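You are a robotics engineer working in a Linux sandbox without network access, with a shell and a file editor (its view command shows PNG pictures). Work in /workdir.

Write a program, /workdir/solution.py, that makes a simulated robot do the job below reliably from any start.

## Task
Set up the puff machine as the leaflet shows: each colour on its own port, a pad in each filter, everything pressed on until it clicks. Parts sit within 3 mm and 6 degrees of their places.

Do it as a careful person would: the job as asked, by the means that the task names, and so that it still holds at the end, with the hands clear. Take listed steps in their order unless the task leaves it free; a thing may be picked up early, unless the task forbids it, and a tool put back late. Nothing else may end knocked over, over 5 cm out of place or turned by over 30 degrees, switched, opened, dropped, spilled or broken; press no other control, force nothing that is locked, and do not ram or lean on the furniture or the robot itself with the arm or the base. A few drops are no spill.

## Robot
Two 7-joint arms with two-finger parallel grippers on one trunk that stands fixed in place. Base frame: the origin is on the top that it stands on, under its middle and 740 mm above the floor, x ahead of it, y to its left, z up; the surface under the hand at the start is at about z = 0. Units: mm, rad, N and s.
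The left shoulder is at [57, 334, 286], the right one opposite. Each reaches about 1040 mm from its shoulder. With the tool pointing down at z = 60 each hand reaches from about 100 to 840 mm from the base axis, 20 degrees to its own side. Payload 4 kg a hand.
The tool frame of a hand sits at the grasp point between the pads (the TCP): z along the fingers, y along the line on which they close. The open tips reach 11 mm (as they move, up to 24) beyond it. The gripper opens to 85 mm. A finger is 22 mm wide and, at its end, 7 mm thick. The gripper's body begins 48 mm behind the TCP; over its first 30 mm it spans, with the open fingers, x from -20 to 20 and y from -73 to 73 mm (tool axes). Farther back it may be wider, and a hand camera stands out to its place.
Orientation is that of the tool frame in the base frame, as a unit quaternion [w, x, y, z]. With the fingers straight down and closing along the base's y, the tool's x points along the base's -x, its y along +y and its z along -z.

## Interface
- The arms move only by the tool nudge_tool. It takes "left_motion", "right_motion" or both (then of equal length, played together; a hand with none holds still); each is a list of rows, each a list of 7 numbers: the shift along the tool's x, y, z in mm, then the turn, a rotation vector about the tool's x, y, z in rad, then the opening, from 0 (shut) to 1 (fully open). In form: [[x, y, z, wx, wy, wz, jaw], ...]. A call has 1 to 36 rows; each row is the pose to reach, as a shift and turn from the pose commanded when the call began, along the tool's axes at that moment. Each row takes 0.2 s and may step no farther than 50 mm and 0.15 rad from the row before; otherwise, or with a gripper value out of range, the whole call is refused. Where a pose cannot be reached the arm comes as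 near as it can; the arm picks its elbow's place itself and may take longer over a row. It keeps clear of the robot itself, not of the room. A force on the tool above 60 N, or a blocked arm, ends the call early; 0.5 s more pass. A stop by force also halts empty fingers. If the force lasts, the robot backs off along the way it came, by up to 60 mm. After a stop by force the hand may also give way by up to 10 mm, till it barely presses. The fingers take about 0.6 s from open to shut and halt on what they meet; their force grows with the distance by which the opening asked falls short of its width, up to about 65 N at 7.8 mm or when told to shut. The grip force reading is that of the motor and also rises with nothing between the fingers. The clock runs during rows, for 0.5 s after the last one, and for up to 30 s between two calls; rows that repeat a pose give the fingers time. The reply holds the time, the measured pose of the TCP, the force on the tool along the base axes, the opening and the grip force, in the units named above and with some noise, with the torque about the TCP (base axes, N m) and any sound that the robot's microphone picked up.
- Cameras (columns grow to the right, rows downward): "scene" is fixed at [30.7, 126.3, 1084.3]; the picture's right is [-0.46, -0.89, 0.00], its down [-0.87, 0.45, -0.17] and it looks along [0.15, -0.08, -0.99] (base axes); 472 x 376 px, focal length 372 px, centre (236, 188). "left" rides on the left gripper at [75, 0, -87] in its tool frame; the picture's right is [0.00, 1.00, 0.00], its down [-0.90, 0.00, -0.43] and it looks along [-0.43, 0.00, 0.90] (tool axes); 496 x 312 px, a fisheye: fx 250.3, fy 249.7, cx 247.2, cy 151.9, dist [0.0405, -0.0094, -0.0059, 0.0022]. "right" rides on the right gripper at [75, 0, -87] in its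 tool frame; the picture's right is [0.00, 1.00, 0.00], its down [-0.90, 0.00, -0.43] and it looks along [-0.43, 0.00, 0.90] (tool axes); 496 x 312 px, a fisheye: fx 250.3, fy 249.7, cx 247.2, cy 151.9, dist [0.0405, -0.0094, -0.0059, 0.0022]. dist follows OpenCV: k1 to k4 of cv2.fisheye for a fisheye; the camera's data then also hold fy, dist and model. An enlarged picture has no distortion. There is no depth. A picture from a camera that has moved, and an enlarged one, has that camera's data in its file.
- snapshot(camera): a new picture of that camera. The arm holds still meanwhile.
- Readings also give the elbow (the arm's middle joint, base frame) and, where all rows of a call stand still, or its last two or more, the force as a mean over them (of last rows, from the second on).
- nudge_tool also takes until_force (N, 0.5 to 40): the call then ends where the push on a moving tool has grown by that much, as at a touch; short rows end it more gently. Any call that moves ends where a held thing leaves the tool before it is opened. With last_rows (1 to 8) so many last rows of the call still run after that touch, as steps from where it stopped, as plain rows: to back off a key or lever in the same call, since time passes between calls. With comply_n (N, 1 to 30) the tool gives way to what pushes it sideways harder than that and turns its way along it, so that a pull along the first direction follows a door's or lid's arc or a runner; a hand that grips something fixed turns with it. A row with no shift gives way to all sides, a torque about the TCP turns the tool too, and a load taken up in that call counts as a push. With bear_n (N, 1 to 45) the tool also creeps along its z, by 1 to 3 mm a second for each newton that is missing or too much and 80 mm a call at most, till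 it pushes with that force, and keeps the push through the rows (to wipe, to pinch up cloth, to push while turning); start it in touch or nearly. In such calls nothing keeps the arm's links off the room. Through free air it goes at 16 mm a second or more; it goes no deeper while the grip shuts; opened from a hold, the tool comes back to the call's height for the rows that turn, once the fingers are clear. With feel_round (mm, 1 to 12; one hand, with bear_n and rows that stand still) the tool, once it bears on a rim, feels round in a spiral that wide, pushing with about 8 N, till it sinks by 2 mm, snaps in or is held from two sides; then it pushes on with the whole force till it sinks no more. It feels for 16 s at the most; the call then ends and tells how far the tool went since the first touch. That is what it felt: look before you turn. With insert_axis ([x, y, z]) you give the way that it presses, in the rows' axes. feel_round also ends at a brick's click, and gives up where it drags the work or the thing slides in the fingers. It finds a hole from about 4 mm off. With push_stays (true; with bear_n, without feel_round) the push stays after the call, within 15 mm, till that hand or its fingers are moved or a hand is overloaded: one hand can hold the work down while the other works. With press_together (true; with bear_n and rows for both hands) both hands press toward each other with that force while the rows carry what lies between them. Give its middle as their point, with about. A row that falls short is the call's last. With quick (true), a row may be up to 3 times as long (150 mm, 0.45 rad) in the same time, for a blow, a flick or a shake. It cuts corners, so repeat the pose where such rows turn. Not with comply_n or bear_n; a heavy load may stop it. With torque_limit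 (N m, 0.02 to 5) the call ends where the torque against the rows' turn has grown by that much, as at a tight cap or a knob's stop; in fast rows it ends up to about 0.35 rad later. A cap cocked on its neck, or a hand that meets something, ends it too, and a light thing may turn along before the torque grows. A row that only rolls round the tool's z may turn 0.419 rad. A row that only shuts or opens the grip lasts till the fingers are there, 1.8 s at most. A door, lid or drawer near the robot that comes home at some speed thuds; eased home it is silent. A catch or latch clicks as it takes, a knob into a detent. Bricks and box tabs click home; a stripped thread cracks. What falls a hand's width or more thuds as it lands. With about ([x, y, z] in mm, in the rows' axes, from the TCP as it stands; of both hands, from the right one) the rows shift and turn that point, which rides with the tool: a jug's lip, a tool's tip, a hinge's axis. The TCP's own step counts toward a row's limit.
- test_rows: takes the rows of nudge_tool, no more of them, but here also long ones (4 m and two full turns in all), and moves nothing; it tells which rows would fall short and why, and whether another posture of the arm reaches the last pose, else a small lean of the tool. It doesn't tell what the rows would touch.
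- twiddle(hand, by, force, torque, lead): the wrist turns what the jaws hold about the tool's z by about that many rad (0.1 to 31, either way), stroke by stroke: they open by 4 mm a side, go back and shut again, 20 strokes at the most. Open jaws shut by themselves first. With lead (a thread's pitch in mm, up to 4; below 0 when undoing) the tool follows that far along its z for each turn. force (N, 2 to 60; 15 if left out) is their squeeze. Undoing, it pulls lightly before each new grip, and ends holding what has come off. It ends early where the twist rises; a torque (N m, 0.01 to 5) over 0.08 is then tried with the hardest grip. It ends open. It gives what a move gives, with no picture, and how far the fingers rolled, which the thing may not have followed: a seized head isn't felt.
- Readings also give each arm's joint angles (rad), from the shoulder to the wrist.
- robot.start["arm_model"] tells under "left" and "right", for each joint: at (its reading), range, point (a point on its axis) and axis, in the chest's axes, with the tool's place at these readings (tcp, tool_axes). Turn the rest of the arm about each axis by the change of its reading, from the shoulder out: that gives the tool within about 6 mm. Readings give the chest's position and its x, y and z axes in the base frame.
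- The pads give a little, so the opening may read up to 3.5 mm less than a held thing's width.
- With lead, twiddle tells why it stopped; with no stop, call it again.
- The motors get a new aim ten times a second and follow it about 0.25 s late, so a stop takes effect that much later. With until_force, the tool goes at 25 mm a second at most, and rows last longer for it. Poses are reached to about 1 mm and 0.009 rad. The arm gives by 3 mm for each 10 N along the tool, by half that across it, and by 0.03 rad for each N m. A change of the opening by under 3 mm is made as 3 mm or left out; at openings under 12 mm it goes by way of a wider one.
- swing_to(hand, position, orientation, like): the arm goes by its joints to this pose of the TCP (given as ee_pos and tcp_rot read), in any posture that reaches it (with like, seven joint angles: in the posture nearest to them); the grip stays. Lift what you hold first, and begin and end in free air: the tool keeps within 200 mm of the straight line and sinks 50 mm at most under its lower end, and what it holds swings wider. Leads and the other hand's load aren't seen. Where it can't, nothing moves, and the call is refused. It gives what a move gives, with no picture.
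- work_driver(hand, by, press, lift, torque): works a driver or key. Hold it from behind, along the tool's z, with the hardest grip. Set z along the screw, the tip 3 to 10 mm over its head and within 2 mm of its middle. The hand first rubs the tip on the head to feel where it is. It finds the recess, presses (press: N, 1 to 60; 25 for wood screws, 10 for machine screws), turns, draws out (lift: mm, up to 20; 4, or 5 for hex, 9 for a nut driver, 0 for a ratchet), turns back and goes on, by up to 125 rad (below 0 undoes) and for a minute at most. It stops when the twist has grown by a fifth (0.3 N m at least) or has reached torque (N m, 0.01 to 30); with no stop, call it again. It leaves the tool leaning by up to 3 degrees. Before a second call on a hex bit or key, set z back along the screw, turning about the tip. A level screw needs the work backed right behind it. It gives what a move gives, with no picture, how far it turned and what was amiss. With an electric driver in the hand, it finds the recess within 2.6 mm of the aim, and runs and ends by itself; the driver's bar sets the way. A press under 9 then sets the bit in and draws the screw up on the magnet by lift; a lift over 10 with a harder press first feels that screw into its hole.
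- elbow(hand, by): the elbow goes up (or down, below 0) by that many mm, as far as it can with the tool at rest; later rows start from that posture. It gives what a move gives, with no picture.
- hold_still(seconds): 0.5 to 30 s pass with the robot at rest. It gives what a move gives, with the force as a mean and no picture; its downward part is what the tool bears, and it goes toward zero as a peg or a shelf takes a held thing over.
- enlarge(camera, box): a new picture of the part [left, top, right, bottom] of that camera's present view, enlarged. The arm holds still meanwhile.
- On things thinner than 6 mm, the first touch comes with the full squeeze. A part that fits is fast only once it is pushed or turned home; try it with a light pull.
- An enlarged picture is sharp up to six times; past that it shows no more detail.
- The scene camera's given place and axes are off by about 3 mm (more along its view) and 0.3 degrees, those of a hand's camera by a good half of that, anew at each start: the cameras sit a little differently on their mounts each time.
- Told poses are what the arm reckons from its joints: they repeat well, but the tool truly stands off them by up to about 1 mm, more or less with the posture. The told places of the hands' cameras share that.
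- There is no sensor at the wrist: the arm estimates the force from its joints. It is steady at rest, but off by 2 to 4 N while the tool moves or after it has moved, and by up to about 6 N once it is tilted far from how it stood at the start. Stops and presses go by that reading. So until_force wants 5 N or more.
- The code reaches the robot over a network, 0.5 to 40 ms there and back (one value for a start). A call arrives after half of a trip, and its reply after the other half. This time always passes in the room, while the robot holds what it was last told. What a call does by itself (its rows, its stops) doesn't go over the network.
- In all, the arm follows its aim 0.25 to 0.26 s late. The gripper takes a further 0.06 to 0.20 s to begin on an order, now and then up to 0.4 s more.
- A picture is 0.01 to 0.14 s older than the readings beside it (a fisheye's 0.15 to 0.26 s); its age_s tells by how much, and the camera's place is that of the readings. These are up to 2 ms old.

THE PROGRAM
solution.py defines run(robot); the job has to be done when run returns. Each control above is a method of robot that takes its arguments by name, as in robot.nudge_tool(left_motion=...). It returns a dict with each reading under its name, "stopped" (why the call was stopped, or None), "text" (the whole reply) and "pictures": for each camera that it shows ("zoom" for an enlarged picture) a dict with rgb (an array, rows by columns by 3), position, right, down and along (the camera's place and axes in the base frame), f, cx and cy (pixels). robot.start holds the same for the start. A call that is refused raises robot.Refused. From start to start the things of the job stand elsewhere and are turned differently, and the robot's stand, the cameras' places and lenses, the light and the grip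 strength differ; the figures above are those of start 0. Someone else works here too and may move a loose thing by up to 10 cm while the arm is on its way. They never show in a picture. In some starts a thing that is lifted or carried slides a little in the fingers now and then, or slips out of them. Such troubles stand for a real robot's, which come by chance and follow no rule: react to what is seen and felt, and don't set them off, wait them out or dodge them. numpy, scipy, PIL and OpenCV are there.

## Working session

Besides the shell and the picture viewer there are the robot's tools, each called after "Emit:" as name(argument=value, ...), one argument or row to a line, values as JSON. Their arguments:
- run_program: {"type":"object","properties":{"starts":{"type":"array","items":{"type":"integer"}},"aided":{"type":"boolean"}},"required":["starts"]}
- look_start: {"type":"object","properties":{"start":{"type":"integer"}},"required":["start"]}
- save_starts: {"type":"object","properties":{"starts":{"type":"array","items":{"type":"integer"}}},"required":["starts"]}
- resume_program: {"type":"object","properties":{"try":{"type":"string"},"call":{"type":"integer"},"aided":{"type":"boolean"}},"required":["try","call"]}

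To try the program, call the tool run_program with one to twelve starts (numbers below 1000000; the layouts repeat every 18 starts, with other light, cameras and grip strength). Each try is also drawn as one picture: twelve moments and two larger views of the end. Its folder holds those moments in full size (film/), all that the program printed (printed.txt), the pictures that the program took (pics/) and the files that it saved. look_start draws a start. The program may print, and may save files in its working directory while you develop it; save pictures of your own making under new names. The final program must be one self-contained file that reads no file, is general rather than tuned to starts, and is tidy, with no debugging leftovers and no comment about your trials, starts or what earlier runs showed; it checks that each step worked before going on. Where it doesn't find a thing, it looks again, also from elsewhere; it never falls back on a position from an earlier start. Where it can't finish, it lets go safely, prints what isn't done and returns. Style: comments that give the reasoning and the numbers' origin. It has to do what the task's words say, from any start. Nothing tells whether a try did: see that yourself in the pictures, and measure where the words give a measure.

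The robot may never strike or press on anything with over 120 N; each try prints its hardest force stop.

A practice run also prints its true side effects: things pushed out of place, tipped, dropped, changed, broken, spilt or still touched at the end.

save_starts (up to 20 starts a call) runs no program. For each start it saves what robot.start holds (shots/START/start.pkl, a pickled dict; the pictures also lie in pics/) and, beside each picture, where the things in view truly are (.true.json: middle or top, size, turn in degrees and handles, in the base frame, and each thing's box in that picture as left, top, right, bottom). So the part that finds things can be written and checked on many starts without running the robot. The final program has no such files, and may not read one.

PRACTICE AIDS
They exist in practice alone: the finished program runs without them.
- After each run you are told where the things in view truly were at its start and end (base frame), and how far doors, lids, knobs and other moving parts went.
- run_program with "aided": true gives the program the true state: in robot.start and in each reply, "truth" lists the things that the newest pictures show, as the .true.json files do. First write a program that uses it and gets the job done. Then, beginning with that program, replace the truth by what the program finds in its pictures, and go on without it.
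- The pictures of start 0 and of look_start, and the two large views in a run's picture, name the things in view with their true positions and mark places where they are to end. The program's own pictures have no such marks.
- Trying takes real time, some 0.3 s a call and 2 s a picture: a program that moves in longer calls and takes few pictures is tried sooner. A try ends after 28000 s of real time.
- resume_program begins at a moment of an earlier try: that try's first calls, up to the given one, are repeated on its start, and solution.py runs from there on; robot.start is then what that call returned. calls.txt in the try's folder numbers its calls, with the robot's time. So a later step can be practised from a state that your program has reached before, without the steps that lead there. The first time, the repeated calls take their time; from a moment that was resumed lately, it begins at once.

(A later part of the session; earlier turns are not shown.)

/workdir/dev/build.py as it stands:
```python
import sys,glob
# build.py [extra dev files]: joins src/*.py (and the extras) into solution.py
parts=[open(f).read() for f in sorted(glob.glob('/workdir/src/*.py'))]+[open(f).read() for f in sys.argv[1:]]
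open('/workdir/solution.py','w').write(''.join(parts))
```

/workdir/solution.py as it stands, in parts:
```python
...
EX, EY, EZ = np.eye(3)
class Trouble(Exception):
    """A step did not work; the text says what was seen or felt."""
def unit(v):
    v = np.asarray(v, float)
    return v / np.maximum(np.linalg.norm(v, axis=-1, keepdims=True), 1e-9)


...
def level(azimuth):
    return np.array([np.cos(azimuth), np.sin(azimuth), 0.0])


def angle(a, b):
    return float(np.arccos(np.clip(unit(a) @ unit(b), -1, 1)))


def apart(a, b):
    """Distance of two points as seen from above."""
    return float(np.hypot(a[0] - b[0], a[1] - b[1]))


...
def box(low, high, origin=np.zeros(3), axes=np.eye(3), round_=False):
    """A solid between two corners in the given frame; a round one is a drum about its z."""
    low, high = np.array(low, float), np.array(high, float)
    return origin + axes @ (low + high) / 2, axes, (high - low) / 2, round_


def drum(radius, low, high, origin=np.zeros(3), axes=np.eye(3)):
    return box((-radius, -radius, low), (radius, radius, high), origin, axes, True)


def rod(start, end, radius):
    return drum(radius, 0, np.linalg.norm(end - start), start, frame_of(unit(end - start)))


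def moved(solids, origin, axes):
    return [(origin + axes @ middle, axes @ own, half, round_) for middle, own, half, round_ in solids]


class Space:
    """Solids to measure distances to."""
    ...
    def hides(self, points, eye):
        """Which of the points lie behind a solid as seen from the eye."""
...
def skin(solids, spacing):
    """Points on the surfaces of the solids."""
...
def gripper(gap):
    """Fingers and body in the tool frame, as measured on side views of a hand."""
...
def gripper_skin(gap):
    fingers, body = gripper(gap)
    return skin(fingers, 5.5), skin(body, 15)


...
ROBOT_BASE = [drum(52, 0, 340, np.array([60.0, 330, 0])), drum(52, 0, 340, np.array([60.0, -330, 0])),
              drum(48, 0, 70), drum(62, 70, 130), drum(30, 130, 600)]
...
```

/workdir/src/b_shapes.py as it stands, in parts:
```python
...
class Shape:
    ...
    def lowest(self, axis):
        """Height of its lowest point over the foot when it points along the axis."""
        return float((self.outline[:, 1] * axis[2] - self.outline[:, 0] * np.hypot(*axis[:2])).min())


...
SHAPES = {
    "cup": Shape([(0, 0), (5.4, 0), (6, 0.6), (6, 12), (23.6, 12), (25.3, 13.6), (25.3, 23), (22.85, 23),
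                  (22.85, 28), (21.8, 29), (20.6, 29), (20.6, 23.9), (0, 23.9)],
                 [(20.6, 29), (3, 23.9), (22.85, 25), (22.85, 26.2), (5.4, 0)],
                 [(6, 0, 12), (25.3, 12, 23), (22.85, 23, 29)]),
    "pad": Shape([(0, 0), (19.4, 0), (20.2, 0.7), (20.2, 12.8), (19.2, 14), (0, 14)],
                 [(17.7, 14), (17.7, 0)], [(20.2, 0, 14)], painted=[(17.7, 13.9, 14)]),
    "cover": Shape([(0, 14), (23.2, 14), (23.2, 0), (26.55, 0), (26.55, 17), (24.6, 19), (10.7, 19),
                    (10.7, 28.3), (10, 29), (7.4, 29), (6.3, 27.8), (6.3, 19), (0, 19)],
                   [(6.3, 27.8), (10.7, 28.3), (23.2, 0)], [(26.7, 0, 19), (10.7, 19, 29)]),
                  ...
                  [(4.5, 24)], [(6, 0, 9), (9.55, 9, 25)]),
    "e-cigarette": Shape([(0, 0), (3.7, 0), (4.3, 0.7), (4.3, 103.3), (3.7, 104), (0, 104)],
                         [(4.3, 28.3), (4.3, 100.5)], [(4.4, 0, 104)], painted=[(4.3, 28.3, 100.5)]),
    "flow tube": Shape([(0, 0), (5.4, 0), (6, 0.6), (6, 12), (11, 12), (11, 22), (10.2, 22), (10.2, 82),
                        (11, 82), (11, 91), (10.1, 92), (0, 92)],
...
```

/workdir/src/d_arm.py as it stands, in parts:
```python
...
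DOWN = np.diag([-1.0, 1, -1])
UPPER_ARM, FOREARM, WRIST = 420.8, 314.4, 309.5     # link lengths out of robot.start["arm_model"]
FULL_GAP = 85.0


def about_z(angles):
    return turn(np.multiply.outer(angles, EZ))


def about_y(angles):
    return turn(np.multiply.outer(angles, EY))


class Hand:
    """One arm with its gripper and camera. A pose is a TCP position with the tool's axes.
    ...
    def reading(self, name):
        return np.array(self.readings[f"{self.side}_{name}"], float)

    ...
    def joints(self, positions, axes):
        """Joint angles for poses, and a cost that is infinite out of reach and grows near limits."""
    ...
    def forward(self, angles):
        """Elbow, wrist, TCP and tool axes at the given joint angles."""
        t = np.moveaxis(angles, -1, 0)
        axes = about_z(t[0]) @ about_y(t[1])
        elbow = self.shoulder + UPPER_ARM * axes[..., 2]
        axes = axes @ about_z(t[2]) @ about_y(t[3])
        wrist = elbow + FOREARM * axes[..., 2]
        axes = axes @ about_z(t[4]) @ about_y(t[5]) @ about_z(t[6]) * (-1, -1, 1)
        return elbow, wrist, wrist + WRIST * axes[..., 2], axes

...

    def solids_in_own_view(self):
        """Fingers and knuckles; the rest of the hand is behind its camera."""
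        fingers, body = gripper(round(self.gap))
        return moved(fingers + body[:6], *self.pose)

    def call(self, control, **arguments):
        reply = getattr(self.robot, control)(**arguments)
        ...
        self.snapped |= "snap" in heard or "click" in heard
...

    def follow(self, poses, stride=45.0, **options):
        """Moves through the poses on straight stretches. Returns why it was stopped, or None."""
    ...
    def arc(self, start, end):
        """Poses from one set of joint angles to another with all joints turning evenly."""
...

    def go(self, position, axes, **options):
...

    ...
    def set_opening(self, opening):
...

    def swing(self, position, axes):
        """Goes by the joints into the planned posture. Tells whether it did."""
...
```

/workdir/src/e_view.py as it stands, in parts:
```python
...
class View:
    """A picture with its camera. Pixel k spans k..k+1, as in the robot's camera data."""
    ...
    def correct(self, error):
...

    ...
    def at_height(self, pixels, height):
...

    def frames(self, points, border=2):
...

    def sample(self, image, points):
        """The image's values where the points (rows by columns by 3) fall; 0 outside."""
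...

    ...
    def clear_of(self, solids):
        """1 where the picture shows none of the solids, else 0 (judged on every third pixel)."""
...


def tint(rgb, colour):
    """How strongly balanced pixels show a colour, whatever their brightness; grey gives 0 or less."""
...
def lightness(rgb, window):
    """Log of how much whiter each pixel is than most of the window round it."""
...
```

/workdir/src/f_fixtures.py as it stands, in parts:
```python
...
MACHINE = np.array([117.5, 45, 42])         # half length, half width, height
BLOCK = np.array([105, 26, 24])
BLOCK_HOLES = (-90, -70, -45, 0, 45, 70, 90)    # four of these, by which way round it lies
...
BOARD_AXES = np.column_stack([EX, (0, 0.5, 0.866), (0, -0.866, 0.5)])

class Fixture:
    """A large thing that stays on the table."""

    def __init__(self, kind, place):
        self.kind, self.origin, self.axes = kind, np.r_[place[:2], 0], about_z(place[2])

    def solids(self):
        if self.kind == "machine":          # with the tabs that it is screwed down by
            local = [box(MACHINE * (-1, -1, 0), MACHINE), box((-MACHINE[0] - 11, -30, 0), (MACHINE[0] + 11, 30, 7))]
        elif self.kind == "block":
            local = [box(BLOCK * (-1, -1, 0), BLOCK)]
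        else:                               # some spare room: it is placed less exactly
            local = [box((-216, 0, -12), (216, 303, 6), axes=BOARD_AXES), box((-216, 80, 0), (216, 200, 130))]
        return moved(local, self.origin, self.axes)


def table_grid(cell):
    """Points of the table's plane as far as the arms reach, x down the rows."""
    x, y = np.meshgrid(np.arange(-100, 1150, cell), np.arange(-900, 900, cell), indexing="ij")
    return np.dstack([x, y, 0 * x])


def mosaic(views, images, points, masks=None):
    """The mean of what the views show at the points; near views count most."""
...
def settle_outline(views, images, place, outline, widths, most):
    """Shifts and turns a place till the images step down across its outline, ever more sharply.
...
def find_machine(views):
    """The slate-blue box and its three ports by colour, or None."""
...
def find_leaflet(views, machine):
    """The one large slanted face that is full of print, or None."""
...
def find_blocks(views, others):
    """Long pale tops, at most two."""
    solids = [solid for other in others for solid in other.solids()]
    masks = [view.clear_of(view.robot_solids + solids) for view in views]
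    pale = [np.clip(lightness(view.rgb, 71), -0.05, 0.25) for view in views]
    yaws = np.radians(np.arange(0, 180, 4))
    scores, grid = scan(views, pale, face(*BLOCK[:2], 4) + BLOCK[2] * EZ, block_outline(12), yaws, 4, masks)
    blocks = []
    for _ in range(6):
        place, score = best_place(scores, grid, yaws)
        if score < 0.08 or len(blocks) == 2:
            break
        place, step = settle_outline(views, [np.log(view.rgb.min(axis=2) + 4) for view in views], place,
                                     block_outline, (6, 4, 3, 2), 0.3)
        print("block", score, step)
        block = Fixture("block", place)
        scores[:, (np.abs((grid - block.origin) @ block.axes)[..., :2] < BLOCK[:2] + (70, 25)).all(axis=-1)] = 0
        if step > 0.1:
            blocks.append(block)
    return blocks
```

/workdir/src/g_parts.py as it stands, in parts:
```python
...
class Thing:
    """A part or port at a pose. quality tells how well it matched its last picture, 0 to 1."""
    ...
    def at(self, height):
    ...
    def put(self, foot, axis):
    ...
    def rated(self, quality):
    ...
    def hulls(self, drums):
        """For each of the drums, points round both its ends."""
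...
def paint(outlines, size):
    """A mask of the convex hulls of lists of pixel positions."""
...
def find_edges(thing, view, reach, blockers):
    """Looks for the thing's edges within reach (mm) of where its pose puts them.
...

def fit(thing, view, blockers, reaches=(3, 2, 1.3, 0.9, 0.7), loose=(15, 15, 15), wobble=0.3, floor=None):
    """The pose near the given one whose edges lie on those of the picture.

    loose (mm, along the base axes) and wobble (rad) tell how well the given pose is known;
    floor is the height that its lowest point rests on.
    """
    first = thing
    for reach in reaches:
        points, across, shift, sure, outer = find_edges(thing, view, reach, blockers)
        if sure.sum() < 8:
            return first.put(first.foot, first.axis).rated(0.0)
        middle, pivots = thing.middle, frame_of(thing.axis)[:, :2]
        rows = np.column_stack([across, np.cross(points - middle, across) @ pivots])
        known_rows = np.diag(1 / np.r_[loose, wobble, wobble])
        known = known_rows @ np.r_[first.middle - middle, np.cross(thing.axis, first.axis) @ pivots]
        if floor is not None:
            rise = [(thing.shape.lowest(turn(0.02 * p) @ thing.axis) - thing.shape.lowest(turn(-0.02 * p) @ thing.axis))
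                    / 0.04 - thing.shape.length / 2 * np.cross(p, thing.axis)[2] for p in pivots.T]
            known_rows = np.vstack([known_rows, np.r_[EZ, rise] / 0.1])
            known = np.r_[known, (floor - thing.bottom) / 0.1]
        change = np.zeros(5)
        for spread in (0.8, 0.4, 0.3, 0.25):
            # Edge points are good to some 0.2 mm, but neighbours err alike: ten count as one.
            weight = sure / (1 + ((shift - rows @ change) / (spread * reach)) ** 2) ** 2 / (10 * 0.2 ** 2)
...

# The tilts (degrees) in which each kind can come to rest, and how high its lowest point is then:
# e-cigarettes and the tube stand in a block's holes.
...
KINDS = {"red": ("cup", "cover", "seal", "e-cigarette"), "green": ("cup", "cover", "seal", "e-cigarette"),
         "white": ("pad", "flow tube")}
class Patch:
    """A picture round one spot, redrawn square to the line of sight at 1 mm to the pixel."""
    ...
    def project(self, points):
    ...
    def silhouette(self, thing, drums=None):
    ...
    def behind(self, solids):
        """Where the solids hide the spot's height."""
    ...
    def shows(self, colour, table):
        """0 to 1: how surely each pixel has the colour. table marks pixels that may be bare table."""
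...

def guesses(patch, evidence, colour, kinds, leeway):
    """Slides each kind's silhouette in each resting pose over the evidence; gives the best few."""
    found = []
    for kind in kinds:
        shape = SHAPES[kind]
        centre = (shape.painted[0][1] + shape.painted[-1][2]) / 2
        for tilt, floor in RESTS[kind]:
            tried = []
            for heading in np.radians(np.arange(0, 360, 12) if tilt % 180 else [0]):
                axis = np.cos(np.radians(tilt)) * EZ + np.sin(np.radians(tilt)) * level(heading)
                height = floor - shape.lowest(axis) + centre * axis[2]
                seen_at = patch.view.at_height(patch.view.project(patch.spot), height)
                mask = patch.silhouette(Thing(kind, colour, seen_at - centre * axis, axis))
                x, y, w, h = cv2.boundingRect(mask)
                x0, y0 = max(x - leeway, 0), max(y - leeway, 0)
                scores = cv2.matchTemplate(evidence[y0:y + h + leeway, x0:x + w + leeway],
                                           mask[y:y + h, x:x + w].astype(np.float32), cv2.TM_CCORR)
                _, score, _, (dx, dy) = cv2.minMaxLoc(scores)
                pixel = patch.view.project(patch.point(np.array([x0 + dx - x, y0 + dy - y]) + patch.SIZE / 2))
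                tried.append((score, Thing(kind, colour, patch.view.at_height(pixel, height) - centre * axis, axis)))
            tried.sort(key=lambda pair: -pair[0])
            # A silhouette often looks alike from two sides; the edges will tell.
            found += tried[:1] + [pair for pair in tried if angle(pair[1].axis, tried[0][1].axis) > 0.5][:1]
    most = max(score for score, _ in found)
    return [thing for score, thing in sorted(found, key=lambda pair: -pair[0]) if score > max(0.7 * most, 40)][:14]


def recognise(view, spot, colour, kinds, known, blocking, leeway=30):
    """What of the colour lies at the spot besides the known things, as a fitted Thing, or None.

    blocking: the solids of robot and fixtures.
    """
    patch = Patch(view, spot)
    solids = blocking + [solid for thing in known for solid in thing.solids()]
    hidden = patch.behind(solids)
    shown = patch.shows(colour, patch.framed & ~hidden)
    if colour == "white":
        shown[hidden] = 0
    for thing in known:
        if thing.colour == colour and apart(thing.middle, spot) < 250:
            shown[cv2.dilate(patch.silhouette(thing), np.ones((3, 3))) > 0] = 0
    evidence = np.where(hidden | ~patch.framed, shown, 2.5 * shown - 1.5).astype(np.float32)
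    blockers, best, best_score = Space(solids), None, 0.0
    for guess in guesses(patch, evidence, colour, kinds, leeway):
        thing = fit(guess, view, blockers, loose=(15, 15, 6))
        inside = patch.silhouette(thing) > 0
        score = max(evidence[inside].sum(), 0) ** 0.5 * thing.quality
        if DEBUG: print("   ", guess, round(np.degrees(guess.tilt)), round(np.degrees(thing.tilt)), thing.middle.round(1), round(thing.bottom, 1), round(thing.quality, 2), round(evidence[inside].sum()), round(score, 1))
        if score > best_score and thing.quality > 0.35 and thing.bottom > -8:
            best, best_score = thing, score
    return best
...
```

```bash
cd /workdir && python - <<'E'
s=open('src/b_shapes.py').read()
s=s.replace('''(23.6, 12), (25.3, 13.6), (25.3, 23), (22.85, 23),
                  (22.85, 28), (21.8, 29), (20.6, 29), (20.6, 23.9), (0, 23.9)],
                 [(20.6, 29), (3, 23.9), (22.85, 25), (22.85, 26.2), (5.4, 0)],
                 [(6, 0, 12), (25.3, 12, 23), (22.85, 23, 29)]),''','''(23.6, 12), (25.3, 13.6), (25.3, 23.2), (22.8, 23.2),
                  (22.8, 28.1), (21.7, 29), (20.35, 29), (20.35, 23.9), (0, 23.9)],
                 [(20.35, 29), (3, 23.9), (22.8, 26.2), (5.4, 0)], [(6, 0, 12), (25.3, 12, 23), (22.8, 23, 29)]),''')
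s=s.replace('26.55','26.5').replace('(10.7, 19)','(10.6, 19)').replace('10.7, 28.3','10.6, 28.3').replace('6.3, 27.8','6.4, 27.8').replace('6.3, 19','6.4, 19').replace('(4.3,','(4.25,')
open('src/b_shapes.py','w').write(s)

s=open('src/g_parts.py').read()
s=s.replace('''def fit(thing, view, blockers, reaches=(3, 2, 1.3, 0.9, 0.7), loose=(15, 15, 15), wobble=0.3, floor=None):''','''def fit(thing, view, blockers, reaches=(3, 2, 1.3, 0.9, 0.7), loose=(15, 15, 15), wobble=0.3, floor=None,
        loose_axes=np.eye(3)):''').replace('loose (mm, along the base axes)','loose (mm, along loose_axes)')
s=s.replace('''        known_rows = np.diag(1 / np.r_[loose, wobble, wobble])
''','''        known_rows = np.diag(1 / np.r_[loose, wobble, wobble])
        known_rows[:3, :3] = known_rows[:3, :3] @ loose_axes.T
''')
i=s.index('def guesses(')
s=s[:i]+'''def guesses(patch, evidence, colour, kinds, floors):
    """Slides each kind's silhouette in each resting pose over the evidence; gives the best few."""
    found, leeway = [], 32
    for kind, floor in itertools.product(kinds, floors):
        shape = SHAPES[kind]
        centre = (shape.painted[0][1] + shape.painted[-1][2]) / 2
        for tilt in np.radians(RESTS[kind]):
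            bottom = IN_BLOCK[kind] if tilt == 0 and kind in IN_BLOCK else floor
            tried = []
            for heading in np.radians(np.arange(0, 360, 12) if np.sin(tilt) > 0.01 else [0]):
                axis = np.cos(tilt) * EZ + np.sin(tilt) * level(heading)
                height = bottom - shape.lowest(axis) + centre * axis[2]
                seen_at = patch.view.at_height(patch.view.project(patch.spot), height)
                mask = patch.silhouette(Thing(kind, colour, seen_at - centre * axis, axis))
                x, y, w, h = cv2.boundingRect(mask)
                if w == 0:
                    continue
                x0, y0 = max(x - leeway, 0), max(y - leeway, 0)
                scores = cv2.matchTemplate(evidence[y0:y + h + leeway, x0:x + w + leeway],
                                           mask[y:y + h, x:x + w].astype(np.float32), cv2.TM_CCORR)
                _, score, _, (dx, dy) = cv2.minMaxLoc(scores)
                pixel = patch.view.project(patch.point(np.array([x0 + dx - x, y0 + dy - y]) + patch.SIZE / 2))
                tried.append((score, Thing(kind, colour, patch.view.at_height(pixel, height) - centre * axis, axis)))
            tried.sort(key=lambda pair: -pair[0])
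            # A silhouette often looks alike from two sides; the edges will tell.
            found += tried[:1] + [pair for pair in tried if angle(pair[1].axis, tried[0][1].axis) > 0.5][:1]
    found.sort(key=lambda pair: -pair[0])
    return [thing for score, thing in found if score > max(0.7 * found[0][0], 40)][:18]


def recognise(view, spot, colour, kinds, known, blocking, floors):
    """What of the colour lies at the spot besides the known things, as a fitted Thing, or None.

    blocking: the solids of robot and fixtures; floors: the heights that it may be lying on.
    """
    patch = Patch(view, spot)
    solids = blocking + [solid for thing in known for solid in thing.solids()]
    hidden = patch.behind(solids)
    shown = patch.shows(colour, patch.framed & ~hidden)
    if colour == "white":
        shown[patch.behind(solids[:len(blocking)]) if max(floors) < 30 else hidden & False] = 0
    for thing in known:
        if thing.colour == colour and apart(thing.middle, spot) < 250:
            shown[cv2.dilate(patch.silhouette(thing), np.ones((3, 3))) > 0] = 0
    evidence = np.where(hidden | ~patch.framed, shown, 2.5 * shown - 1.5).astype(np.float32)
    blockers, best, best_score = Space(solids), None, 0.0
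    for guess in guesses(patch, evidence, colour, kinds, floors):
        thing = fit(guess, view, blockers, loose=(15, 15, 6))
        score = max(evidence[patch.silhouette(thing) > 0].sum(), 0) ** 0.5 * thing.quality
        if score > best_score and thing.quality > 0.4 and thing.bottom > -9:
            best, best_score = thing, score
    return best


def blobs(view, colour, known, fixtures):
    """Where a view shows the colour apart from the known things: (point, area in mm^2) each."""
    masked = [fixture for fixture in fixtures
              if fixture.kind == "leaflet" or (fixture.kind == "block" and colour == "white")]
    free = view.free * view.clear_of([solid for fixture in masked for solid in fixture.solids()] or ROBOT_BASE)
    for thing in known:
        if thing.colour == colour and view.frames(thing.middle, -60):
            margin = 1 + 2 * int(1.5 + 2 * view.f[0] / np.linalg.norm(thing.middle - view.eye))
            own = paint([view.project(hull) for hull in thing.hulls(thing.shape.drums)], view.size)
            free = free * (1 - cv2.dilate(own, np.ones((margin, margin))))
    if colour == "white":
        window = min(1 + 2 * int(60 * view.f[0] / view.eye[2]), 255)
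        mask = (lightness(view.rgb, window) > 0.11) & (tint(view.rgb, "blue") > -0.3)
    else:
        mask = tint(view.rgb, colour) > 0.17
    _, _, stats, centres = cv2.connectedComponentsWithStats((mask * free).astype(np.uint8))
    found = []
    for (_, _, width, height, count), centre in zip(stats[1:], centres[1:] + 0.5):
        point = view.at_height(centre, 14)
        pixel = np.linalg.norm(point - view.eye) / view.f[0]
        least = 250 if colour == "white" else 30
        if count >= 6 and least < count * pixel ** 2 < 8000 and max(width, height) * pixel < 190:
            found.append((point, count * pixel ** 2))
    return found


def calibrate(hand, views, ports):
    """Finds the error of the hand camera's told place together with the ports' places.

    The views are from all round and from two heights: only the true camera place lets each
    port stand at the same spot in all of them. Returns the ports as this hand reckons them.
    """
    ports, error = [port.put(port.foot, EZ) for port in ports], np.zeros(6)
    blockers = [Space(view.robot_solids) for view in views]
    # As the task states: about 2 mm and 0.2 degrees; the ports' places are free.
    firmness = 1 / np.r_[[2.0] * 3, [0.003] * 3, [20.0] * 2 * len(ports)]
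    for reach in (6, 4, 2.5, 1.5, 1, 0.8):
        rows, shifts, sures = [], [], []
        for view, blocking in zip(views, blockers):
            view.correct(error)
            for k, port in enumerate(ports):
                points, across, shift, sure, outer = find_edges(port, view, reach, blocking)
                row = np.zeros((len(points), len(firmness)))
                row[:, :3] = -across @ view.axes
                row[:, 3:6] = -np.cross(points - view.eye, across) @ view.axes
                row[:, 6 + 2 * k:8 + 2 * k] = across[:, :2]
                rows.append(row)
                shifts.append(shift)
                sures.append(sure * (outer | (reach < 2)))
        rows, shift, sure = np.vstack(rows), np.concatenate(shifts), np.concatenate(sures)
        change = np.zeros(len(firmness))
        for spread in (1.0, 0.6, 0.4):
            weight = sure / (1 + ((shift - rows @ change) / (spread * reach)) ** 2) ** 2 / (10 * 0.25 ** 2)
            change = np.linalg.solve(rows.T @ (weight[:, None] * rows) + np.diag(firmness ** 2),
                                     rows.T @ (weight * shift) - firmness ** 2 * np.r_[error, 0 * change[6:]])
        error = error + change[:6]
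        for port, step in zip(ports, change[6:].reshape(-1, 2)):
            port.foot[:2] += step
    matched = (sure * (np.abs(shift - rows @ change) < 0.5)).sum() / max(len(sure), 1)
    if matched < 0.4:
        raise Trouble(f"the ports match only {matched:.0%} of their edges in the {hand.side} camera")
    hand.camera_error = error
    return [port.rated(matched) for port in ports]
'''
i=s.index('# The tilts (degrees)'); j=s.index('KINDS =')
s=s[:i]+'''# The tilts (degrees) in which each kind can come to rest, alone or leaning on something.
RESTS = {"cup": (0, 17, 35, 163, 180), "cover": (0, 17, 35, 90, 148, 180), "seal": (0, 65, 90, 115, 180),
         "e-cigarette": (0, 90), "pad": (0, 22, 90), "flow tube": (0, 90)}
IN_BLOCK = {"e-cigarette": 4.0, "flow tube": 12.0}      # the foot's height when it stands in a block
'''+s[j:]
s=s.replace('''        shown[patch.behind(solids[:len(blocking)]) if max(floors) < 30 else hidden & False] = 0
''','''        shown[patch.behind(pale)] = 0
''').replace('''def recognise(view, spot, colour, kinds, known, blocking, floors):''','''def recognise(view, spot, colour, kinds, known, fixtures):''').replace('''

    blocking: the solids of robot and fixtures; floors: the heights that it may be lying on.
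    """
    patch = Patch(view, spot)
    solids = blocking + [solid for thing in known for solid in thing.solids()]
''','''"""
    patch = Patch(view, spot)
    solids = view.robot_solids + [solid for other in known + fixtures for solid in other.solids()]
    pale = view.robot_solids + [solid for other in fixtures if other.kind != "machine" for solid in other.solids()]
    floors = {0.0} | {other.top for other in fixtures
                      if other.carries(view.at_height(view.project(spot), other.top + 10))}
''')
open('src/g_parts.py','w').write(s)

s=open('src/f_fixtures.py').read()
s=s.replace('''        print("block", score, step)
''','')
i=s.index('class Fixture'); j=s.index('def table_grid')
s=s[:i]+'''class Fixture:
    """A large thing that stays on the table, at a place (x, y, yaw)."""

    def __init__(self, kind, place):
        self.kind, self.place = kind, np.array(place, float)
        self.origin, self.axes = np.r_[place[:2], 0], about_z(place[2])
        self.size = (MACHINE if kind == "machine" else BLOCK).astype(float)
        self.top = float(self.size[2])

    def carries(self, point):
        """Whether its flat top is under the point."""
        return self.kind != "leaflet" and bool((np.abs((point - self.origin) @ self.axes)[:2] < self.size[:2]).all())

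    def solids(self):
        local = [box(self.size * (-1, -1, 0), self.size)]
        if self.kind == "machine":          # the tabs that it is screwed down by
            local.append(box((-self.size[0] - 11, -24, 0), (self.size[0] + 11, 24, 5)))
        if self.kind == "leaflet":          # board and stand, with spare room: it is placed less exactly
            local = [box((-216, 0, -12), (216, 303, 6), axes=BOARD_AXES), box((-216, 80, 0), (216, 195, 130))]
        return moved(local, self.origin, self.axes)


'''+s[j:]
open('src/f_fixtures.py','w').write(s)

s=open('src/d_arm.py').read()
i=s.index('    def solids(self):'); j=s.index('    def solids_in_own_view')
s=s[:i]+'''    def solids(self, angles=None):
        """The room that arm and gripper take up, now or at the given joint angles."""
        if angles is None:
            angles = self.reading("joint angles") * self.signs
        elbow, wrist, position, axes = self.forward(angles)
        fingers, body = gripper(round(self.gap))
        return moved(fingers + body, position, axes) + [
            rod(self.shoulder, elbow, 60), rod(elbow, wrist, 55),
            drum(48, -WRIST - 50, -180, position, axes), drum(65, -65, 65, elbow)]

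'''+s[j:]
open('src/d_arm.py','w').write(s)
E
cat > src/h_scene.py <<'E'


# ---------------------------------------------------------------- getting about without touching

def spare(clearance, least, ample):
    """A cost: infinite below the least clearance, 1 there, 0 from the ample one on."""
    return np.inf if clearance < least else max((ample - clearance) / (ample - least), 0) ** 2


class Scene:
    """What is known to stand where, and the two hands moving and looking among it."""

    def __init__(self, robot):
        readings = dict(robot.start)
        self.hands = [Hand(robot, readings, side) for side in ("left", "right")]
        self.fixtures, self.loose = [], []
        self.stacks = {}            # by colour: the port and what is fitted on it
        # Walls aren't mapped. The table is a rectangle square to the machine, so the smallest
        # such rectangle round everything seen on it is free of walls; leaving it has a cost.
        self.indoors = [hand.pose[0][:2] for hand in self.hands] + [(0, 385), (0, -385), (-60, 0), (520, 0)]
        self.table_axes = np.eye(2)
        self.rests = {hand: self.rest_angles(hand, 0.0) for hand in self.hands}

    def other(self, hand):
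        return self.hands[hand is self.hands[0]]

    def things(self):
        return self.loose + [thing for stack in self.stacks.values() for thing in stack]

    def solids(self, without=()):
        return [solid for item in self.fixtures + self.things() if item not in without for solid in item.solids()]

    def obstacles(self, hand, without=()):
        """What this hand has to keep clear of while the other rests."""
        other = self.other(hand)
        return Space(ROBOT_BASE + self.solids(without) + other.solids(self.rests[other]))

    def outdoors(self, points):
        """How far the points stand out of the rectangle known to be free of walls."""
        known, points = np.array(self.indoors) @ self.table_axes, points[..., :2] @ self.table_axes
        return np.maximum(np.maximum(known.min(axis=0) - points, points - known.max(axis=0)).max(axis=-1), 0)

    def clearances(self, space, hand, angles, gap):
        """Room round fingers, gripper body and arm; the fingers' height; the way out of doors."""
        elbow, wrist, position, axes = hand.forward(angles)
        fingers, body = (position + points @ axes.T for points in gripper_skin(round(gap)))
        arm = np.vstack([np.linspace(position - 200 * axes[:, 2], wrist, 4), np.linspace(wrist, elbow, 8)[1:]])
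        return (space.distance(fingers, 30).min(), min(space.distance(body, 40).min(), body[:, 2].min()),
                min(space.distance(arm, 110).min(), arm[:, 2].min()) - 52, fingers[:, 2].min(),
                max(self.outdoors(body).max(), self.outdoors(np.r_[wrist[:2] + 50, 0]),
                    self.outdoors(np.r_[wrist[:2] - 50, 0])))

    def crowding(self, space, hand, angles, gap, tight=True):
        """The cost of a posture's nearness to things. Only gripping may come tight."""
        fingers, body, arm, height, outdoors = self.clearances(space, hand, angles, gap)
        if height < (0.5 if tight else 30):
            return np.inf
        return (4 * spare(fingers, *((0.8, 6) if tight else (18, 30)))
                + 3 * spare(body, *((3.5, 18) if tight else (18, 40))) + 2 * spare(arm, 5, 45) + (outdoors / 60) ** 2)

    def rest_angles(self, hand, outward):
        """Drawn in and high, turned outward by so much, the camera toward the middle."""
        heading = outward * hand.outward
        position = hand.shoulder * (1, 1, 0) + 215 * level(heading) + 400 * EZ
        return hand.joints(position, about_z(heading + hand.outward * np.pi / 2) @ DOWN)[0]

    def choose_rests(self):
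        for hand in self.hands:
            for outward in (1.2, 0.9, 0.6, 0.3, 0.0):
                angles = self.rest_angles(hand, outward)
                if self.clearances(Space(ROBOT_BASE), hand, angles, FULL_GAP)[4] == 0 or outward == 0:
                    self.rests[hand] = angles
                    break

    def rest(self, hand):
        position, axes = hand.forward(self.rests[hand])[2:]
        if np.linalg.norm(hand.pose[0] - position) > 15:
            self.travel(hand, position, axes, make_room=False)

    def route(self, space, hand, position, axes):
        """The lowest way to a pose that has room, as lists of joint angles between its corners."""
        ends = [hand.pose, (position, axes)]
        load = skin(hand.load.solids(), 12) if hand.load else None

        def room(angles):
            fingers, body, arm, height, outdoors = self.clearances(space, hand, angles, hand.gap)
            if load is not None:
                _, _, tcp, tool = hand.forward(angles)
                points = tcp + load @ tool.T
                fingers, height = min(fingers, space.distance(points, 30).min()), min(height, points[:, 2].min())
            return min(fingers, body, arm + 10, height), outdoors

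        def raised(pose, height):
            for rise in np.linspace(max(height - pose[0][2], 0), 0, 6):
                angles, cost = hand.joints(pose[0] + rise * EZ, pose[1])
                if cost < np.inf:
                    break
            return angles

        first, last = (hand.joints(*pose)[0] for pose in ends)
        (room_first, out_first), (room_last, out_last) = room(first), room(last)
        wanted, allowed = min(20, room_first - 1, room_last - 1), max(out_first, out_last, 15) + 10
        best = (-np.inf, None)
        for rise, radius in [(0, 0), (50, 0), (100, 0), (160, 0), (100, 400), (230, 0), (200, 400), (300, 330)]:
            height = min(min(pose[0][2] for pose in ends) + rise, 400)
            corners = [first, raised(ends[0], height), raised(ends[1], height), last]
            if radius:      # by way of an upright pose in front of the shoulder
                middle = (corners[1] + corners[2]) / 2
                via = hand.joints(hand.shoulder * (1, 1, 0) + radius * level(middle[0]) + height * EZ, DOWN)[0]
                corners.insert(2, np.r_[via[:6], middle[6]])
            legs = [hand.arc(a, b) for a, b in zip(corners, corners[1:]) if np.abs(a - b).max() > 1e-3] or [[last]]
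            path = np.vstack([first] + legs)
            least = np.inf
            for angles in np.vstack([path[1:], (path[1:] + path[:-1]) / 2]):
                clear, outdoors = room(angles)
                least = min(least, clear - max(outdoors - allowed, 0) / 10)
                if least < min(best[0], wanted):
                    break
            if least >= wanted:
                return legs
            best = max(best, (least, legs), key=lambda pair: pair[0])
        if best[0] < min(4, wanted):
            raise Trouble(f"the {hand.side} hand has no clear way to {position.round()}")
        return best[1]

    def travel(self, hand, position, axes, make_room=True):
        if make_room:
            self.rest(self.other(hand))
        space = Space(ROBOT_BASE + self.solids() + self.other(hand).solids())
        # The arm lags its aim and so cuts corners; a repeated pose lets it catch up.
        poses = [pose for leg in self.route(space, hand, position, axes)
                 for pose in zip(*hand.forward(np.vstack([leg, leg[-1]]))[2:])]
        stopped = hand.follow(poses[:-1])
        if stopped:
            raise Trouble(f"the {hand.side} hand was stopped on its way: {stopped}")
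        # The arm shares the tool's roll with its elbow, which creeps round over many moves.
        planned = hand.joints(position, axes)[0]
        if np.linalg.norm(hand.reading("elbow") - hand.forward(planned)[0]) > 70 or np.abs(
                hand.reading("joint angles") * hand.signs - planned).max() > 0.7:
            hand.swing(position, axes)
        if np.linalg.norm(hand.pose[0] - position) > 10 or angle(hand.pose[1][:, 0], axes[:, 0]) > 0.1:
            raise Trouble(f"the {hand.side} hand did not get to {position.round()}")

    def view(self, hand, reply, name):
        return View(reply["pictures"][name], hand, hand.solids_in_own_view() + self.other(hand).solids() + ROBOT_BASE)

    def snapshot(self, hand):
        return self.view(hand, hand.call("snapshot", camera=hand.side), hand.side)

    def close_up(self, hand, points, margin):
        """An enlarged picture of the points with a margin (mm) round them."""
        position, axes = hand.pose
        local = ((np.atleast_2d(points) - position) @ axes - CAMERA) @ CAMERA_AXES
        distance = np.linalg.norm(local, axis=1, keepdims=True)
        pixels = (248, 154) + 255 * np.arccos(local[:, 2:] / distance) * unit(local[:, :2])
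        low, high = (pixels - 255 * margin / distance).min(axis=0), (pixels + 255 * margin / distance).max(axis=0)
        half = int(np.clip((high - low).max() / 2, 42, 155))       # six times is as sharp as it gets
        x, y = np.clip((low + high) / 2, half, np.array([496, 312]) - half).astype(int).tolist()
        return self.view(hand, hand.call("enlarge", camera=hand.side, box=[x - half, y - half, x + half, y + half]), "zoom")

    def vantages(self, hand, spot, distance, rolls=12):
        """Poses that have the spot in the middle of the picture, with their joint angles and costs."""
        heading = np.arctan2(*(spot - hand.shoulder)[1::-1])
        leans, turns = np.array(list(itertools.product((0, 0.3, 0.6, 0.85, -0.3), np.arange(rolls) + 0.5))).T
        axes = about_z(heading) @ about_y(-leans) @ about_z(turns * 2 * np.pi / rolls) @ DOWN
        positions = spot - axes @ (CAMERA + distance * CAMERA_AXES[:, 2])
        angles, costs = hand.joints(positions, axes)
        slant = np.arccos(-(axes @ CAMERA_AXES[:, 2])[:, 2])
        return positions, axes, angles, costs + np.abs(leans) + ((slant - 0.45) / 0.3) ** 2

    def approach(self, spot, distance, unlike=(), hands=None):
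        """Takes a camera to where it sees the spot well, if it can from another side than before."""
        around = spot + np.array([0 * EZ] + [14 * level(a) for a in np.arange(8) * np.pi / 4])
        sight = Space(ROBOT_BASE + self.solids([thing for thing in self.things() if apart(thing.middle, spot) < 20]))
        around = around[sight.distance(around, 5) > 0]
        options = []
        for hand in hands or self.hands:
            now = hand.joints(*hand.pose)[0]
            resting = np.abs(now - self.rests[hand]).max() < 0.2
            for scale in (1, 1.3):
                for position, axes, angles, cost in zip(*self.vantages(hand, spot, scale * distance)):
                    eye = position + axes @ CAMERA
                    cost += 0.25 * np.abs(angles - now).max() + 0.5 * resting + 3 * (scale - 1)
                    cost += sum(6 * max(1 - angle(eye - spot, before - spot) / 0.7, 0) for before in unlike)
                    options.append((cost, hand, position, axes, angles, eye))
        spaces, best = {hand: self.obstacles(hand) for hand in self.hands}, (np.inf,)
        for cost, hand, position, axes, angles, eye in sorted(options, key=lambda option: option[0]):
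            if cost >= best[0]:
                break
            cost += self.crowding(spaces[hand], hand, angles, FULL_GAP, tight=False)
            cost += 8 * sight.hides(around, eye).mean() if len(around) else 0
            if cost < best[0]:
                best = (cost, hand, position, axes)
        if best[0] == np.inf:
            raise Trouble(f"no camera gets to see {spot.round()}")
        _, hand, position, axes = best
        if hand.load is None and hand.opening < FULL_GAP:
            hand.set_opening(FULL_GAP)
        self.travel(hand, position, axes)
        return hand
E
python - <<'E'
s=open('/workdir/src/d_arm.py').read()
s=s.replace('''FULL_GAP = 85.0
''','''FULL_GAP = 85.0
CAMERA = np.array([75.0, 0, -87])                   # in the tool frame; columns: right, down, along
CAMERA_AXES = np.column_stack([EY, (-0.902, 0, -0.432), (-0.432, 0, 0.902)])
''')
open('/workdir/src/d_arm.py','w').write(s)
E
cat > src/i_survey.py <<'E'


# ---------------------------------------------------------------- learning what is where

# The leaflet's steps in its order: the kind and the colour of the port that it goes over.
STEPS = [(kind, colour) for kind in ("cup", "pad", "cover", "seal", "e-cigarette") for colour in ("red", "green")]
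STEPS.append(("flow tube", "white"))


def own_colour(kind, port_colour):
    return "white" if kind in KINDS["white"] else port_colour


class Survey(Scene):
    """Finds the fixtures and the parts, and finds again what has been moved or dropped."""

    def start_up(self):
        """Both hands straight up over the tallest thing (the leaflet, 265 mm), then to rest."""
        for hand in self.hands:
            position, axes = hand.pose
            hand.go(np.r_[position[:2], max(position[2], 385)], axes)
        for hand in sorted(self.hands, key=lambda hand: -hand.outward * hand.pose[0][1]):
            # A hand starts at its roll joint's limit, at either end of the range.
            position, axes = hand.pose
            roll = (hand.reading("joint angles") * hand.signs)[6]
            hand.go(position, axes @ about_z(-np.sign(roll) * max(abs(roll) - 1.6, 0)))
            hand.swing(*hand.pose)
            self.travel(hand, *hand.forward(self.rests[hand])[2:], make_room=False)

    def panorama(self, hand, station):
        """Four snapshots all round from one place; the camera slants, so they cover the table."""
        heading = np.arctan2(*(station - hand.shoulder)[1::-1])
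        poses = [about_z(heading + (k + 0.5) * np.pi / 2) @ DOWN for k in range(4)]
        roll = hand.joints(*hand.pose)[0][6]
        views = []
        for axes in sorted(poses, key=lambda axes: -np.sign(roll) * hand.joints(station, axes)[0][6]):
            self.travel(hand, station, axes)
            views.append(self.snapshot(hand))
        return views

    @staticmethod
    def balance(hand, views):
        """Most of what the camera sees is the grey table, which gives its colour cast."""
        points = table_grid(10)[25:70, 50:130].copy()
        pixels = np.vstack([view.sample(view.picture["rgb"], points)[view.sample(view.free, points) > 0.99]
                            for view in views]) + 1.0
        hand.colour_cast = np.median(pixels / pixels.mean(axis=1, keepdims=True), axis=0)
        for view in views:
            view.balance(hand.colour_cast)

    def find_fixtures(self):
        """Returns the snapshots that it took."""
        views, found = [], None
        for x, y in ((400, 170), (520, 60), (280, 100)):
            for hand in self.hands:
                views += self.panorama(hand, np.array([x, y * hand.outward, 400.0]))
                self.balance(hand, [view for view in views if view.hand is hand])
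            found = find_machine(views)
            if found is None:
                continue
            machine, ports = found
            leaflet = find_leaflet(views, machine)
            self.fixtures = [machine] + ([leaflet] if leaflet else [])
            self.fixtures += find_blocks(views, self.fixtures)
            self.stacks = {colour: [Thing("port", colour, foot)] for colour, foot in ports.items()}
            if len(self.fixtures) == 4:
                break
        if not self.fixtures:
            raise Trouble("the machine was not found")
        self.table_axes = self.fixtures[0].axes[:2, :2]
        self.indoors += list(skin(self.solids(), 300)[:, :2])
        return views

    def calibrate_cameras(self, views):
        """Also places the ports exactly, and the machine's body by them."""
        machine, ports = self.fixtures[0], [stack[0] for stack in self.stacks.values()]
        tops = np.array([port.at(14) for port in ports])
        found = []
        for hand in self.hands[::-1]:
            space, poses = self.obstacles(hand), []
            # High enough to pass over e-cigarettes in the blocks, which aren't placed yet.
            for distance, rolls in ((235, (1, 4, 7, 10)), (370, (2, 8))):
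                positions, axes, angles, costs = self.vantages(hand, tops.mean(axis=0), distance)
                for roll in rolls:
                    tried = {k: costs[k] + abs(k % 12 - roll) + self.crowding(space, hand, angles[k], FULL_GAP, False)
                             for k in range(len(costs))
                             if abs(k % 12 - roll) <= 1 and costs[k] < np.inf and positions[k][2] > 140}
                    k = min(tried, key=tried.get, default=None)
                    if k is not None and tried[k] < np.inf:
                        poses.append((angles[k][6], positions[k], axes[k]))
            if len(poses) < 3:
                continue
            close, side = [], np.sign(hand.joints(*hand.pose)[0][6])
            for _, position, axes in sorted(poses, key=lambda pose: -side * pose[0]):
                self.travel(hand, position, axes)
                close.append(self.close_up(hand, tops, 26))
            found.append(calibrate(hand, close, ports))
            views.append(self.snapshot(hand))
        if not found:
            raise Trouble("no hand gets over the machine")
        for port, measured in zip(ports, zip(*found)):
            port.foot = np.mean([each.foot for each in measured], axis=0)
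        for view in views:
            view.correct(view.hand.camera_error)
        # The ports stand on the body's middle line, the outer ones 35 mm from its ends.
        first, *_, last = sorted((port.foot for port in ports), key=lambda foot: foot @ machine.axes[:, 0])
        machine = Fixture("machine", [*(first + last)[:2] / 2, np.arctan2(*(last - first)[1::-1])])
        machine.size[0] = apart(first, last) / 2 + 35.5
        self.fixtures[0] = machine
        pale = [np.log(view.rgb.min(axis=2) + 4) for view in views]
        self.fixtures = [Fixture("block", settle_outline(views, pale, old.place, block_outline, (3, 2, 2), 0.3)[0])
                         if old.kind == "block" else old for old in self.fixtures]

    def missing(self, colour):
        """The kinds of this colour of which not all are known."""
        held = [hand.load for hand in self.hands if hand.load]
        return [kind for kind in KINDS[colour] if (2 if kind == "pad" else 1) > sum(
            (thing.kind, thing.colour) == (kind, colour) for thing in self.things() + held)]

    def note(self, thing):
        """Takes a part in; a record of it at another place is out of date then."""
        same = [old for old in self.loose if (old.kind, old.colour) == (thing.kind, thing.colour)]
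        if thing.kind not in self.missing(thing.colour):
            if not same:
                return
            self.loose.remove(min(same, key=lambda old: apart(old.middle, thing.middle)))
        self.loose.append(thing)
        self.indoors += [thing.middle[:2] - 45, thing.middle[:2] + 45]

    def rested(self, thing, view, without=()):
        """The size in one picture gives the height to some 3 mm; what it rests on gives it exactly."""
        blockers = Space(view.robot_solids + self.solids(without))
        floors = [0.0] + [fixture.top for fixture in self.fixtures if fixture.carries(thing.middle)]
        floors += [other.at(other.shape.length)[2] for other in self.loose if other not in without
                   and other.kind == "pad" and other.tilt < 0.1 and apart(other.middle, thing.middle) < 20]
        axis, wobble = thing.axis, 0.3
        if min(thing.tilt, np.pi - thing.tilt) < 0.1:
            axis, wobble = EZ * np.sign(axis[2]), 1e-4
            if thing.kind in IN_BLOCK:
                floors, wobble = [IN_BLOCK[thing.kind]], 0.01
        floor = min(floors, key=lambda height: abs(height - thing.bottom))
        if abs(floor - thing.bottom) > (6 if thing.kind not in IN_BLOCK else 15):
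            return thing
        start = thing.put(thing.middle - axis * thing.shape.length / 2, axis)
        sight = unit(start.middle - view.eye)
        start.foot = start.foot + sight * (floor - start.bottom) / min(sight[2], -0.3)
        settled = fit(start, view, blockers, (1.5, 1, 0.7), wobble=wobble, floor=floor)
        return settled if settled.quality > 0.75 * thing.quality else thing

    def take_in(self, view, spot, colour, radius=45):
        """Recognises what the picture shows of the colour near the spot."""
        tried = []
        for _ in range(4):
            near = [(area, point) for point, area in blobs(view, colour, self.things(), self.fixtures)
                    if apart(point, spot) < radius + np.sqrt(area) / 2 and all(apart(point, p) > 4 for p in tried)]
            if not near:
                break
            point = max(near, key=lambda pair: pair[0])[1]
            tried.append(point)
            thing = recognise(view, point, colour, KINDS[colour], self.things(), self.fixtures)
            if thing and view.frames(thing.middle, 10):
                self.note(self.rested(thing, view))

    def look_at_block(self, block, unlike=()):
        """Finds what stands in its holes; returns where the camera was."""
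        holes = block.origin + np.outer(BLOCK_HOLES, block.axes[:, 0])
        # From its side, so that the things in it don't hide each other.
        ends = [block.origin + 300 * EZ + side * 140 * block.axes[:, 0] for side in (-1, 1)]
        hand = self.approach(block.origin + 50 * EZ, 330, [*ends, *unlike])
        view = self.close_up(hand, np.vstack([holes + 24 * EZ, holes + 108 * EZ]), 22)
        for colour in KINDS:
            for kind in set(self.missing(colour)) & set(IN_BLOCK):
                blockers = Space(view.robot_solids + self.solids())
                tried = [fit(Thing(kind, colour, hole + IN_BLOCK[kind] * EZ), view, blockers, (4, 2.5, 1.5, 1, 0.8),
                             loose=(3, 3, 0.1), wobble=0.01) for hole in holes]
                painted = [thing for thing in tried if thing.quality > 0.4 and (colour == "white" or np.median(tint(
                    view.sample(view.rgb, np.linspace(thing.at(35), thing.at(85), 9)[None]), colour)) > 0.15)]
                if painted:
                    self.note(max(painted, key=lambda thing: thing.quality))
        return view.eye

    def follow_up(self, views, colours, visited):
        """Goes to look closely at what the snapshots show of missing parts."""
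        for colour in colours:
            while self.missing(colour):
                seen = [blob for view in views for blob in blobs(view, colour, self.things(), self.fixtures)]
                points = np.array([point for point, _ in seen])
                options = []
                for point, area in seen:
                    eyes = [eye for old, old_colour, eye in visited if old_colour == colour and apart(old, point) < 25]
                    # A part lies still in all views; ghosts of tall or far things don't.
                    votes = min((np.linalg.norm(points - point, axis=1) < 15).sum(), 3)
                    reach = min(apart(point, hand.shoulder) for hand in self.hands)
                    if len(eyes) < 2 and reach < 1000 and point[0] > 0 and self.outdoors(point) < 300:
                        unlike_pad = abs(np.log(area / 950)) if colour == "white" else -np.log(area) / 8
                        options.append((3 * len(eyes) - votes + unlike_pad + self.outdoors(point) / 100, point, eyes))
                if not options or sum(old_colour == colour for _, old_colour, _ in visited) > 14:
                    break
                _, point, eyes = min(options, key=lambda option: option[0])
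                visited.append((point, colour, point + 300 * EZ))
                try:
                    hand = self.approach(point, 290, eyes)
                except Trouble:
                    continue
                view = self.close_up(hand, point, 72)
                visited[-1] = (point, colour, view.eye)
                for each in KINDS:
                    if self.missing(each):
                        self.take_in(view, point, each)

    def survey(self):
        self.start_up()
        views = self.find_fixtures()
        self.choose_rests()
        self.calibrate_cameras(views)
        for block in self.fixtures:
            if block.kind == "block":
                self.look_at_block(block)
        self.follow_up(views, KINDS, [])
        self.choose_rests()

    def search(self, kind, colour, near=None):
        """Looks for a missing part: where it was last, then all over the table."""
        machine, visited = self.fixtures[0], []
        spots = [] if near is None else [near * (1, 1, 0)] * 2
        spots += [machine.origin + machine.axes @ (x, y, 0)
                  for x in (0, -280, 280, -520, 520) for y in (-130, 130)]
        blocks = [block for block in self.fixtures if block.kind == "block" and kind in IN_BLOCK and near is None]
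        for block in blocks:
            eyes = []
            while kind in self.missing(colour) and len(eyes) < 2:
                eyes.append(self.look_at_block(block, eyes))
        eyes = []
        for spot in spots:
            if kind not in self.missing(colour):
                return
            try:
                hand = self.approach(spot, 400, eyes[-1:])
            except Trouble:
                continue
            view = self.snapshot(hand)
            eyes.append(view.eye)
            self.follow_up([view], [colour], visited)
E
cat > dev/x_log.py <<'E'

class Recorder:
    """dev: logs replies for offline replay"""
    def __init__(s,robot):
        s.r=robot; s.start=robot.start; s.Refused=robot.Refused; s.log=[s.strip(robot.start)]; s.truth={}; s.see(robot.start)
    def see(s,r):
        T=r.get('truth',[]); names={t['name'] for t in T if t['name'] not in ('filter pad','parts block')}
        s.truth={k:v for k,v in s.truth.items() if k[0] not in names}
        for t in T: s.truth[(t['name'],tuple(t['centre']))]=t
    def strip(s,r):
        r=dict(r); r['pictures']={k:{a:b for a,b in p.items() if a!='rgb'} for k,p in r.get('pictures',{}).items()}; return r
    def __getattr__(s,n):
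        def f(**k):
            try: r=getattr(s.r,n)(**k)
            except s.Refused as e:
                print('REFUSED',n,e); s.log.append({'refused':str(e),'control':n}); raise
            s.log.append({**s.strip(r),'control':n,'args':k}); s.see(r)
            if r.get('stopped') and not k.get('until_force'): print('   stop:',len(s.log)-1,r['stopped'])
            return r
        return f
    def save(s):
        import pickle; pickle.dump(s.log,open('log.pkl','wb'))
def truth_of(rec,th):
    name={'cup':'filter cup','cover':'filter cover'}.get(th.kind,th.kind); name={'pad':'filter pad','flow tube':'flow tube'}.get(th.kind,f'{th.colour} {name}')
    T=[t for t in rec.truth.values() if t['name']==name]
    return min(T,key=lambda t:apart(t['centre'],th.middle)) if T else None
def against(rec,th):
    t=truth_of(rec,th); s=f'{th} q{th.quality:.2f} tilt {np.degrees(th.tilt):.0f}'
    return s+(f"/{t['tilt']} d{(th.middle-t['centre']).round(1).tolist()}" if t else f' at {th.middle.round(1).tolist()}')
E
cat > dev/x_survey.py <<'E'

def run(robot):
    import time
    rec=Recorder(robot); job=Survey(rec); t=time.process_time()
    try:
        job.survey()
        for colour in KINDS:
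            for kind in job.missing(colour): print('search',kind,colour); job.search(kind,colour)
    finally:
        rec.save()
        print('cpu',round(time.process_time()-t),[h.camera_error.round(4).tolist() for h in job.hands],[f.kind for f in job.fixtures])
        for th in job.loose: print(against(rec,th))
E
python dev/build.py dev/x_log.py dev/x_survey.py; python -c "exec(open('solution.py').read())"
```

```text
(no output)
```

Emit:
run_program(
  starts=[1],
  aided=true,
)

```text
start 1: the program ran to its end; ended at 169 s after 79 calls; force stops 0; side effects: none; picture: runs/012_start1/film.png
truly, at the start (base frame, mm): filter pad middle [367.0, 121.0, 7.0], turned 73.0 degrees; filter pad middle [381.0, -150.0, 7.0], turned -52.0 degrees; green filter cup middle [262.0, 101.0, 15.0], turned 151.0 degrees; green filter cover middle [155.0, -447.0, 15.0], turned 128.0 degrees; green seal middle [248.0, -354.0, 10.0], turned 156.0 degrees; green e-cigarette middle [300.0, 270.0, 56.0], turned -90.0 degrees; red filter cup middle [367.0, -194.0, 15.0], turned 25.0 degrees; red filter cover middle [158.0, -12.0, 15.0], turned 11.0 degrees; red seal middle [361.0, 112.0, 23.0], turned 179.0 degrees; red e-cigarette middle [289.0, -392.0, 56.0], turned -92.0 degrees; flow tube middle [287.0, -437.0, 58.0], turned -92.0 degrees; puff machine leaflet middle [584.0, -68.0, 133.0], turned -82.0 degrees; parts block middle [290.0, -347.0, 12.0], turned -92.0 degrees; parts block middle [300.0, 225.0, 12.0], turned -90.0 degrees
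truly, at the end (base frame, mm): filter pad middle [367.0, 121.0, 7.0], turned 73.0 degrees; filter pad middle [381.0, -150.0, 7.0], turned -52.0 degrees; green filter cup middle [262.0, 101.0, 15.0], turned 151.0 degrees; green filter cover middle [155.0, -447.0, 15.0], turned 128.0 degrees; green seal middle [248.0, -354.0, 10.0], turned 156.0 degrees; green e-cigarette middle [300.0, 270.0, 56.0], turned -90.0 degrees; red filter cup middle [367.0, -194.0, 15.0], turned 25.0 degrees; red filter cover middle [158.0, -12.0, 15.0], turned 11.0 degrees; red seal middle [361.0, 112.0, 23.0], turned 179.0 degrees; red e-cigarette middle [289.0, -392.0, 56.0], turned -92.0 degrees; flow tube middle [287.0, -437.0, 58.0], turned -92.0 degrees; parts block middle [290.0, -347.0, 12.0], turned -92.0 degrees; parts block middle [300.0, 225.0, 12.0], turned -90.0 degrees
cpu 39 [[2.2909, -0.6574, -0.7128, -0.0, -0.0046, -0.0001], [0.2724, 1.1259, -2.6075, 0.0015, 0.0061, -0.0008]] ['machine', 'leaflet', 'block', 'block']
green e-cigarette q0.80 tilt 0/0 d[-0.7, 0.7, -0.0]
red e-cigarette q0.67 tilt 0/0 d[-0.4, 0.3, 0.0]
flow tube q0.65 tilt 1/0 d[1.1, 0.1, 0.0]
red cover q0.69 tilt 0/0 d[-0.6, -0.4, -0.5]
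red cup q0.77 tilt 0/0 d[-0.9, 0.7, -0.5]
pad q0.75 tilt 0/0 d[-0.8, 0.6, -0.0]
red seal q0.78 tilt 94/90 d[-5.4, -2.4, -12.6]
pad q0.67 tilt 5/0 d[-0.1, -0.8, -4.4]
green seal q0.83 tilt 87/90 d[1.1, 1.8, -0.3]
green cup q0.62 tilt 16/34 d[-1.1, 1.9, 0.4]
green cover q0.78 tilt 0/0 d[-4.8, -0.2, -0.5]
```

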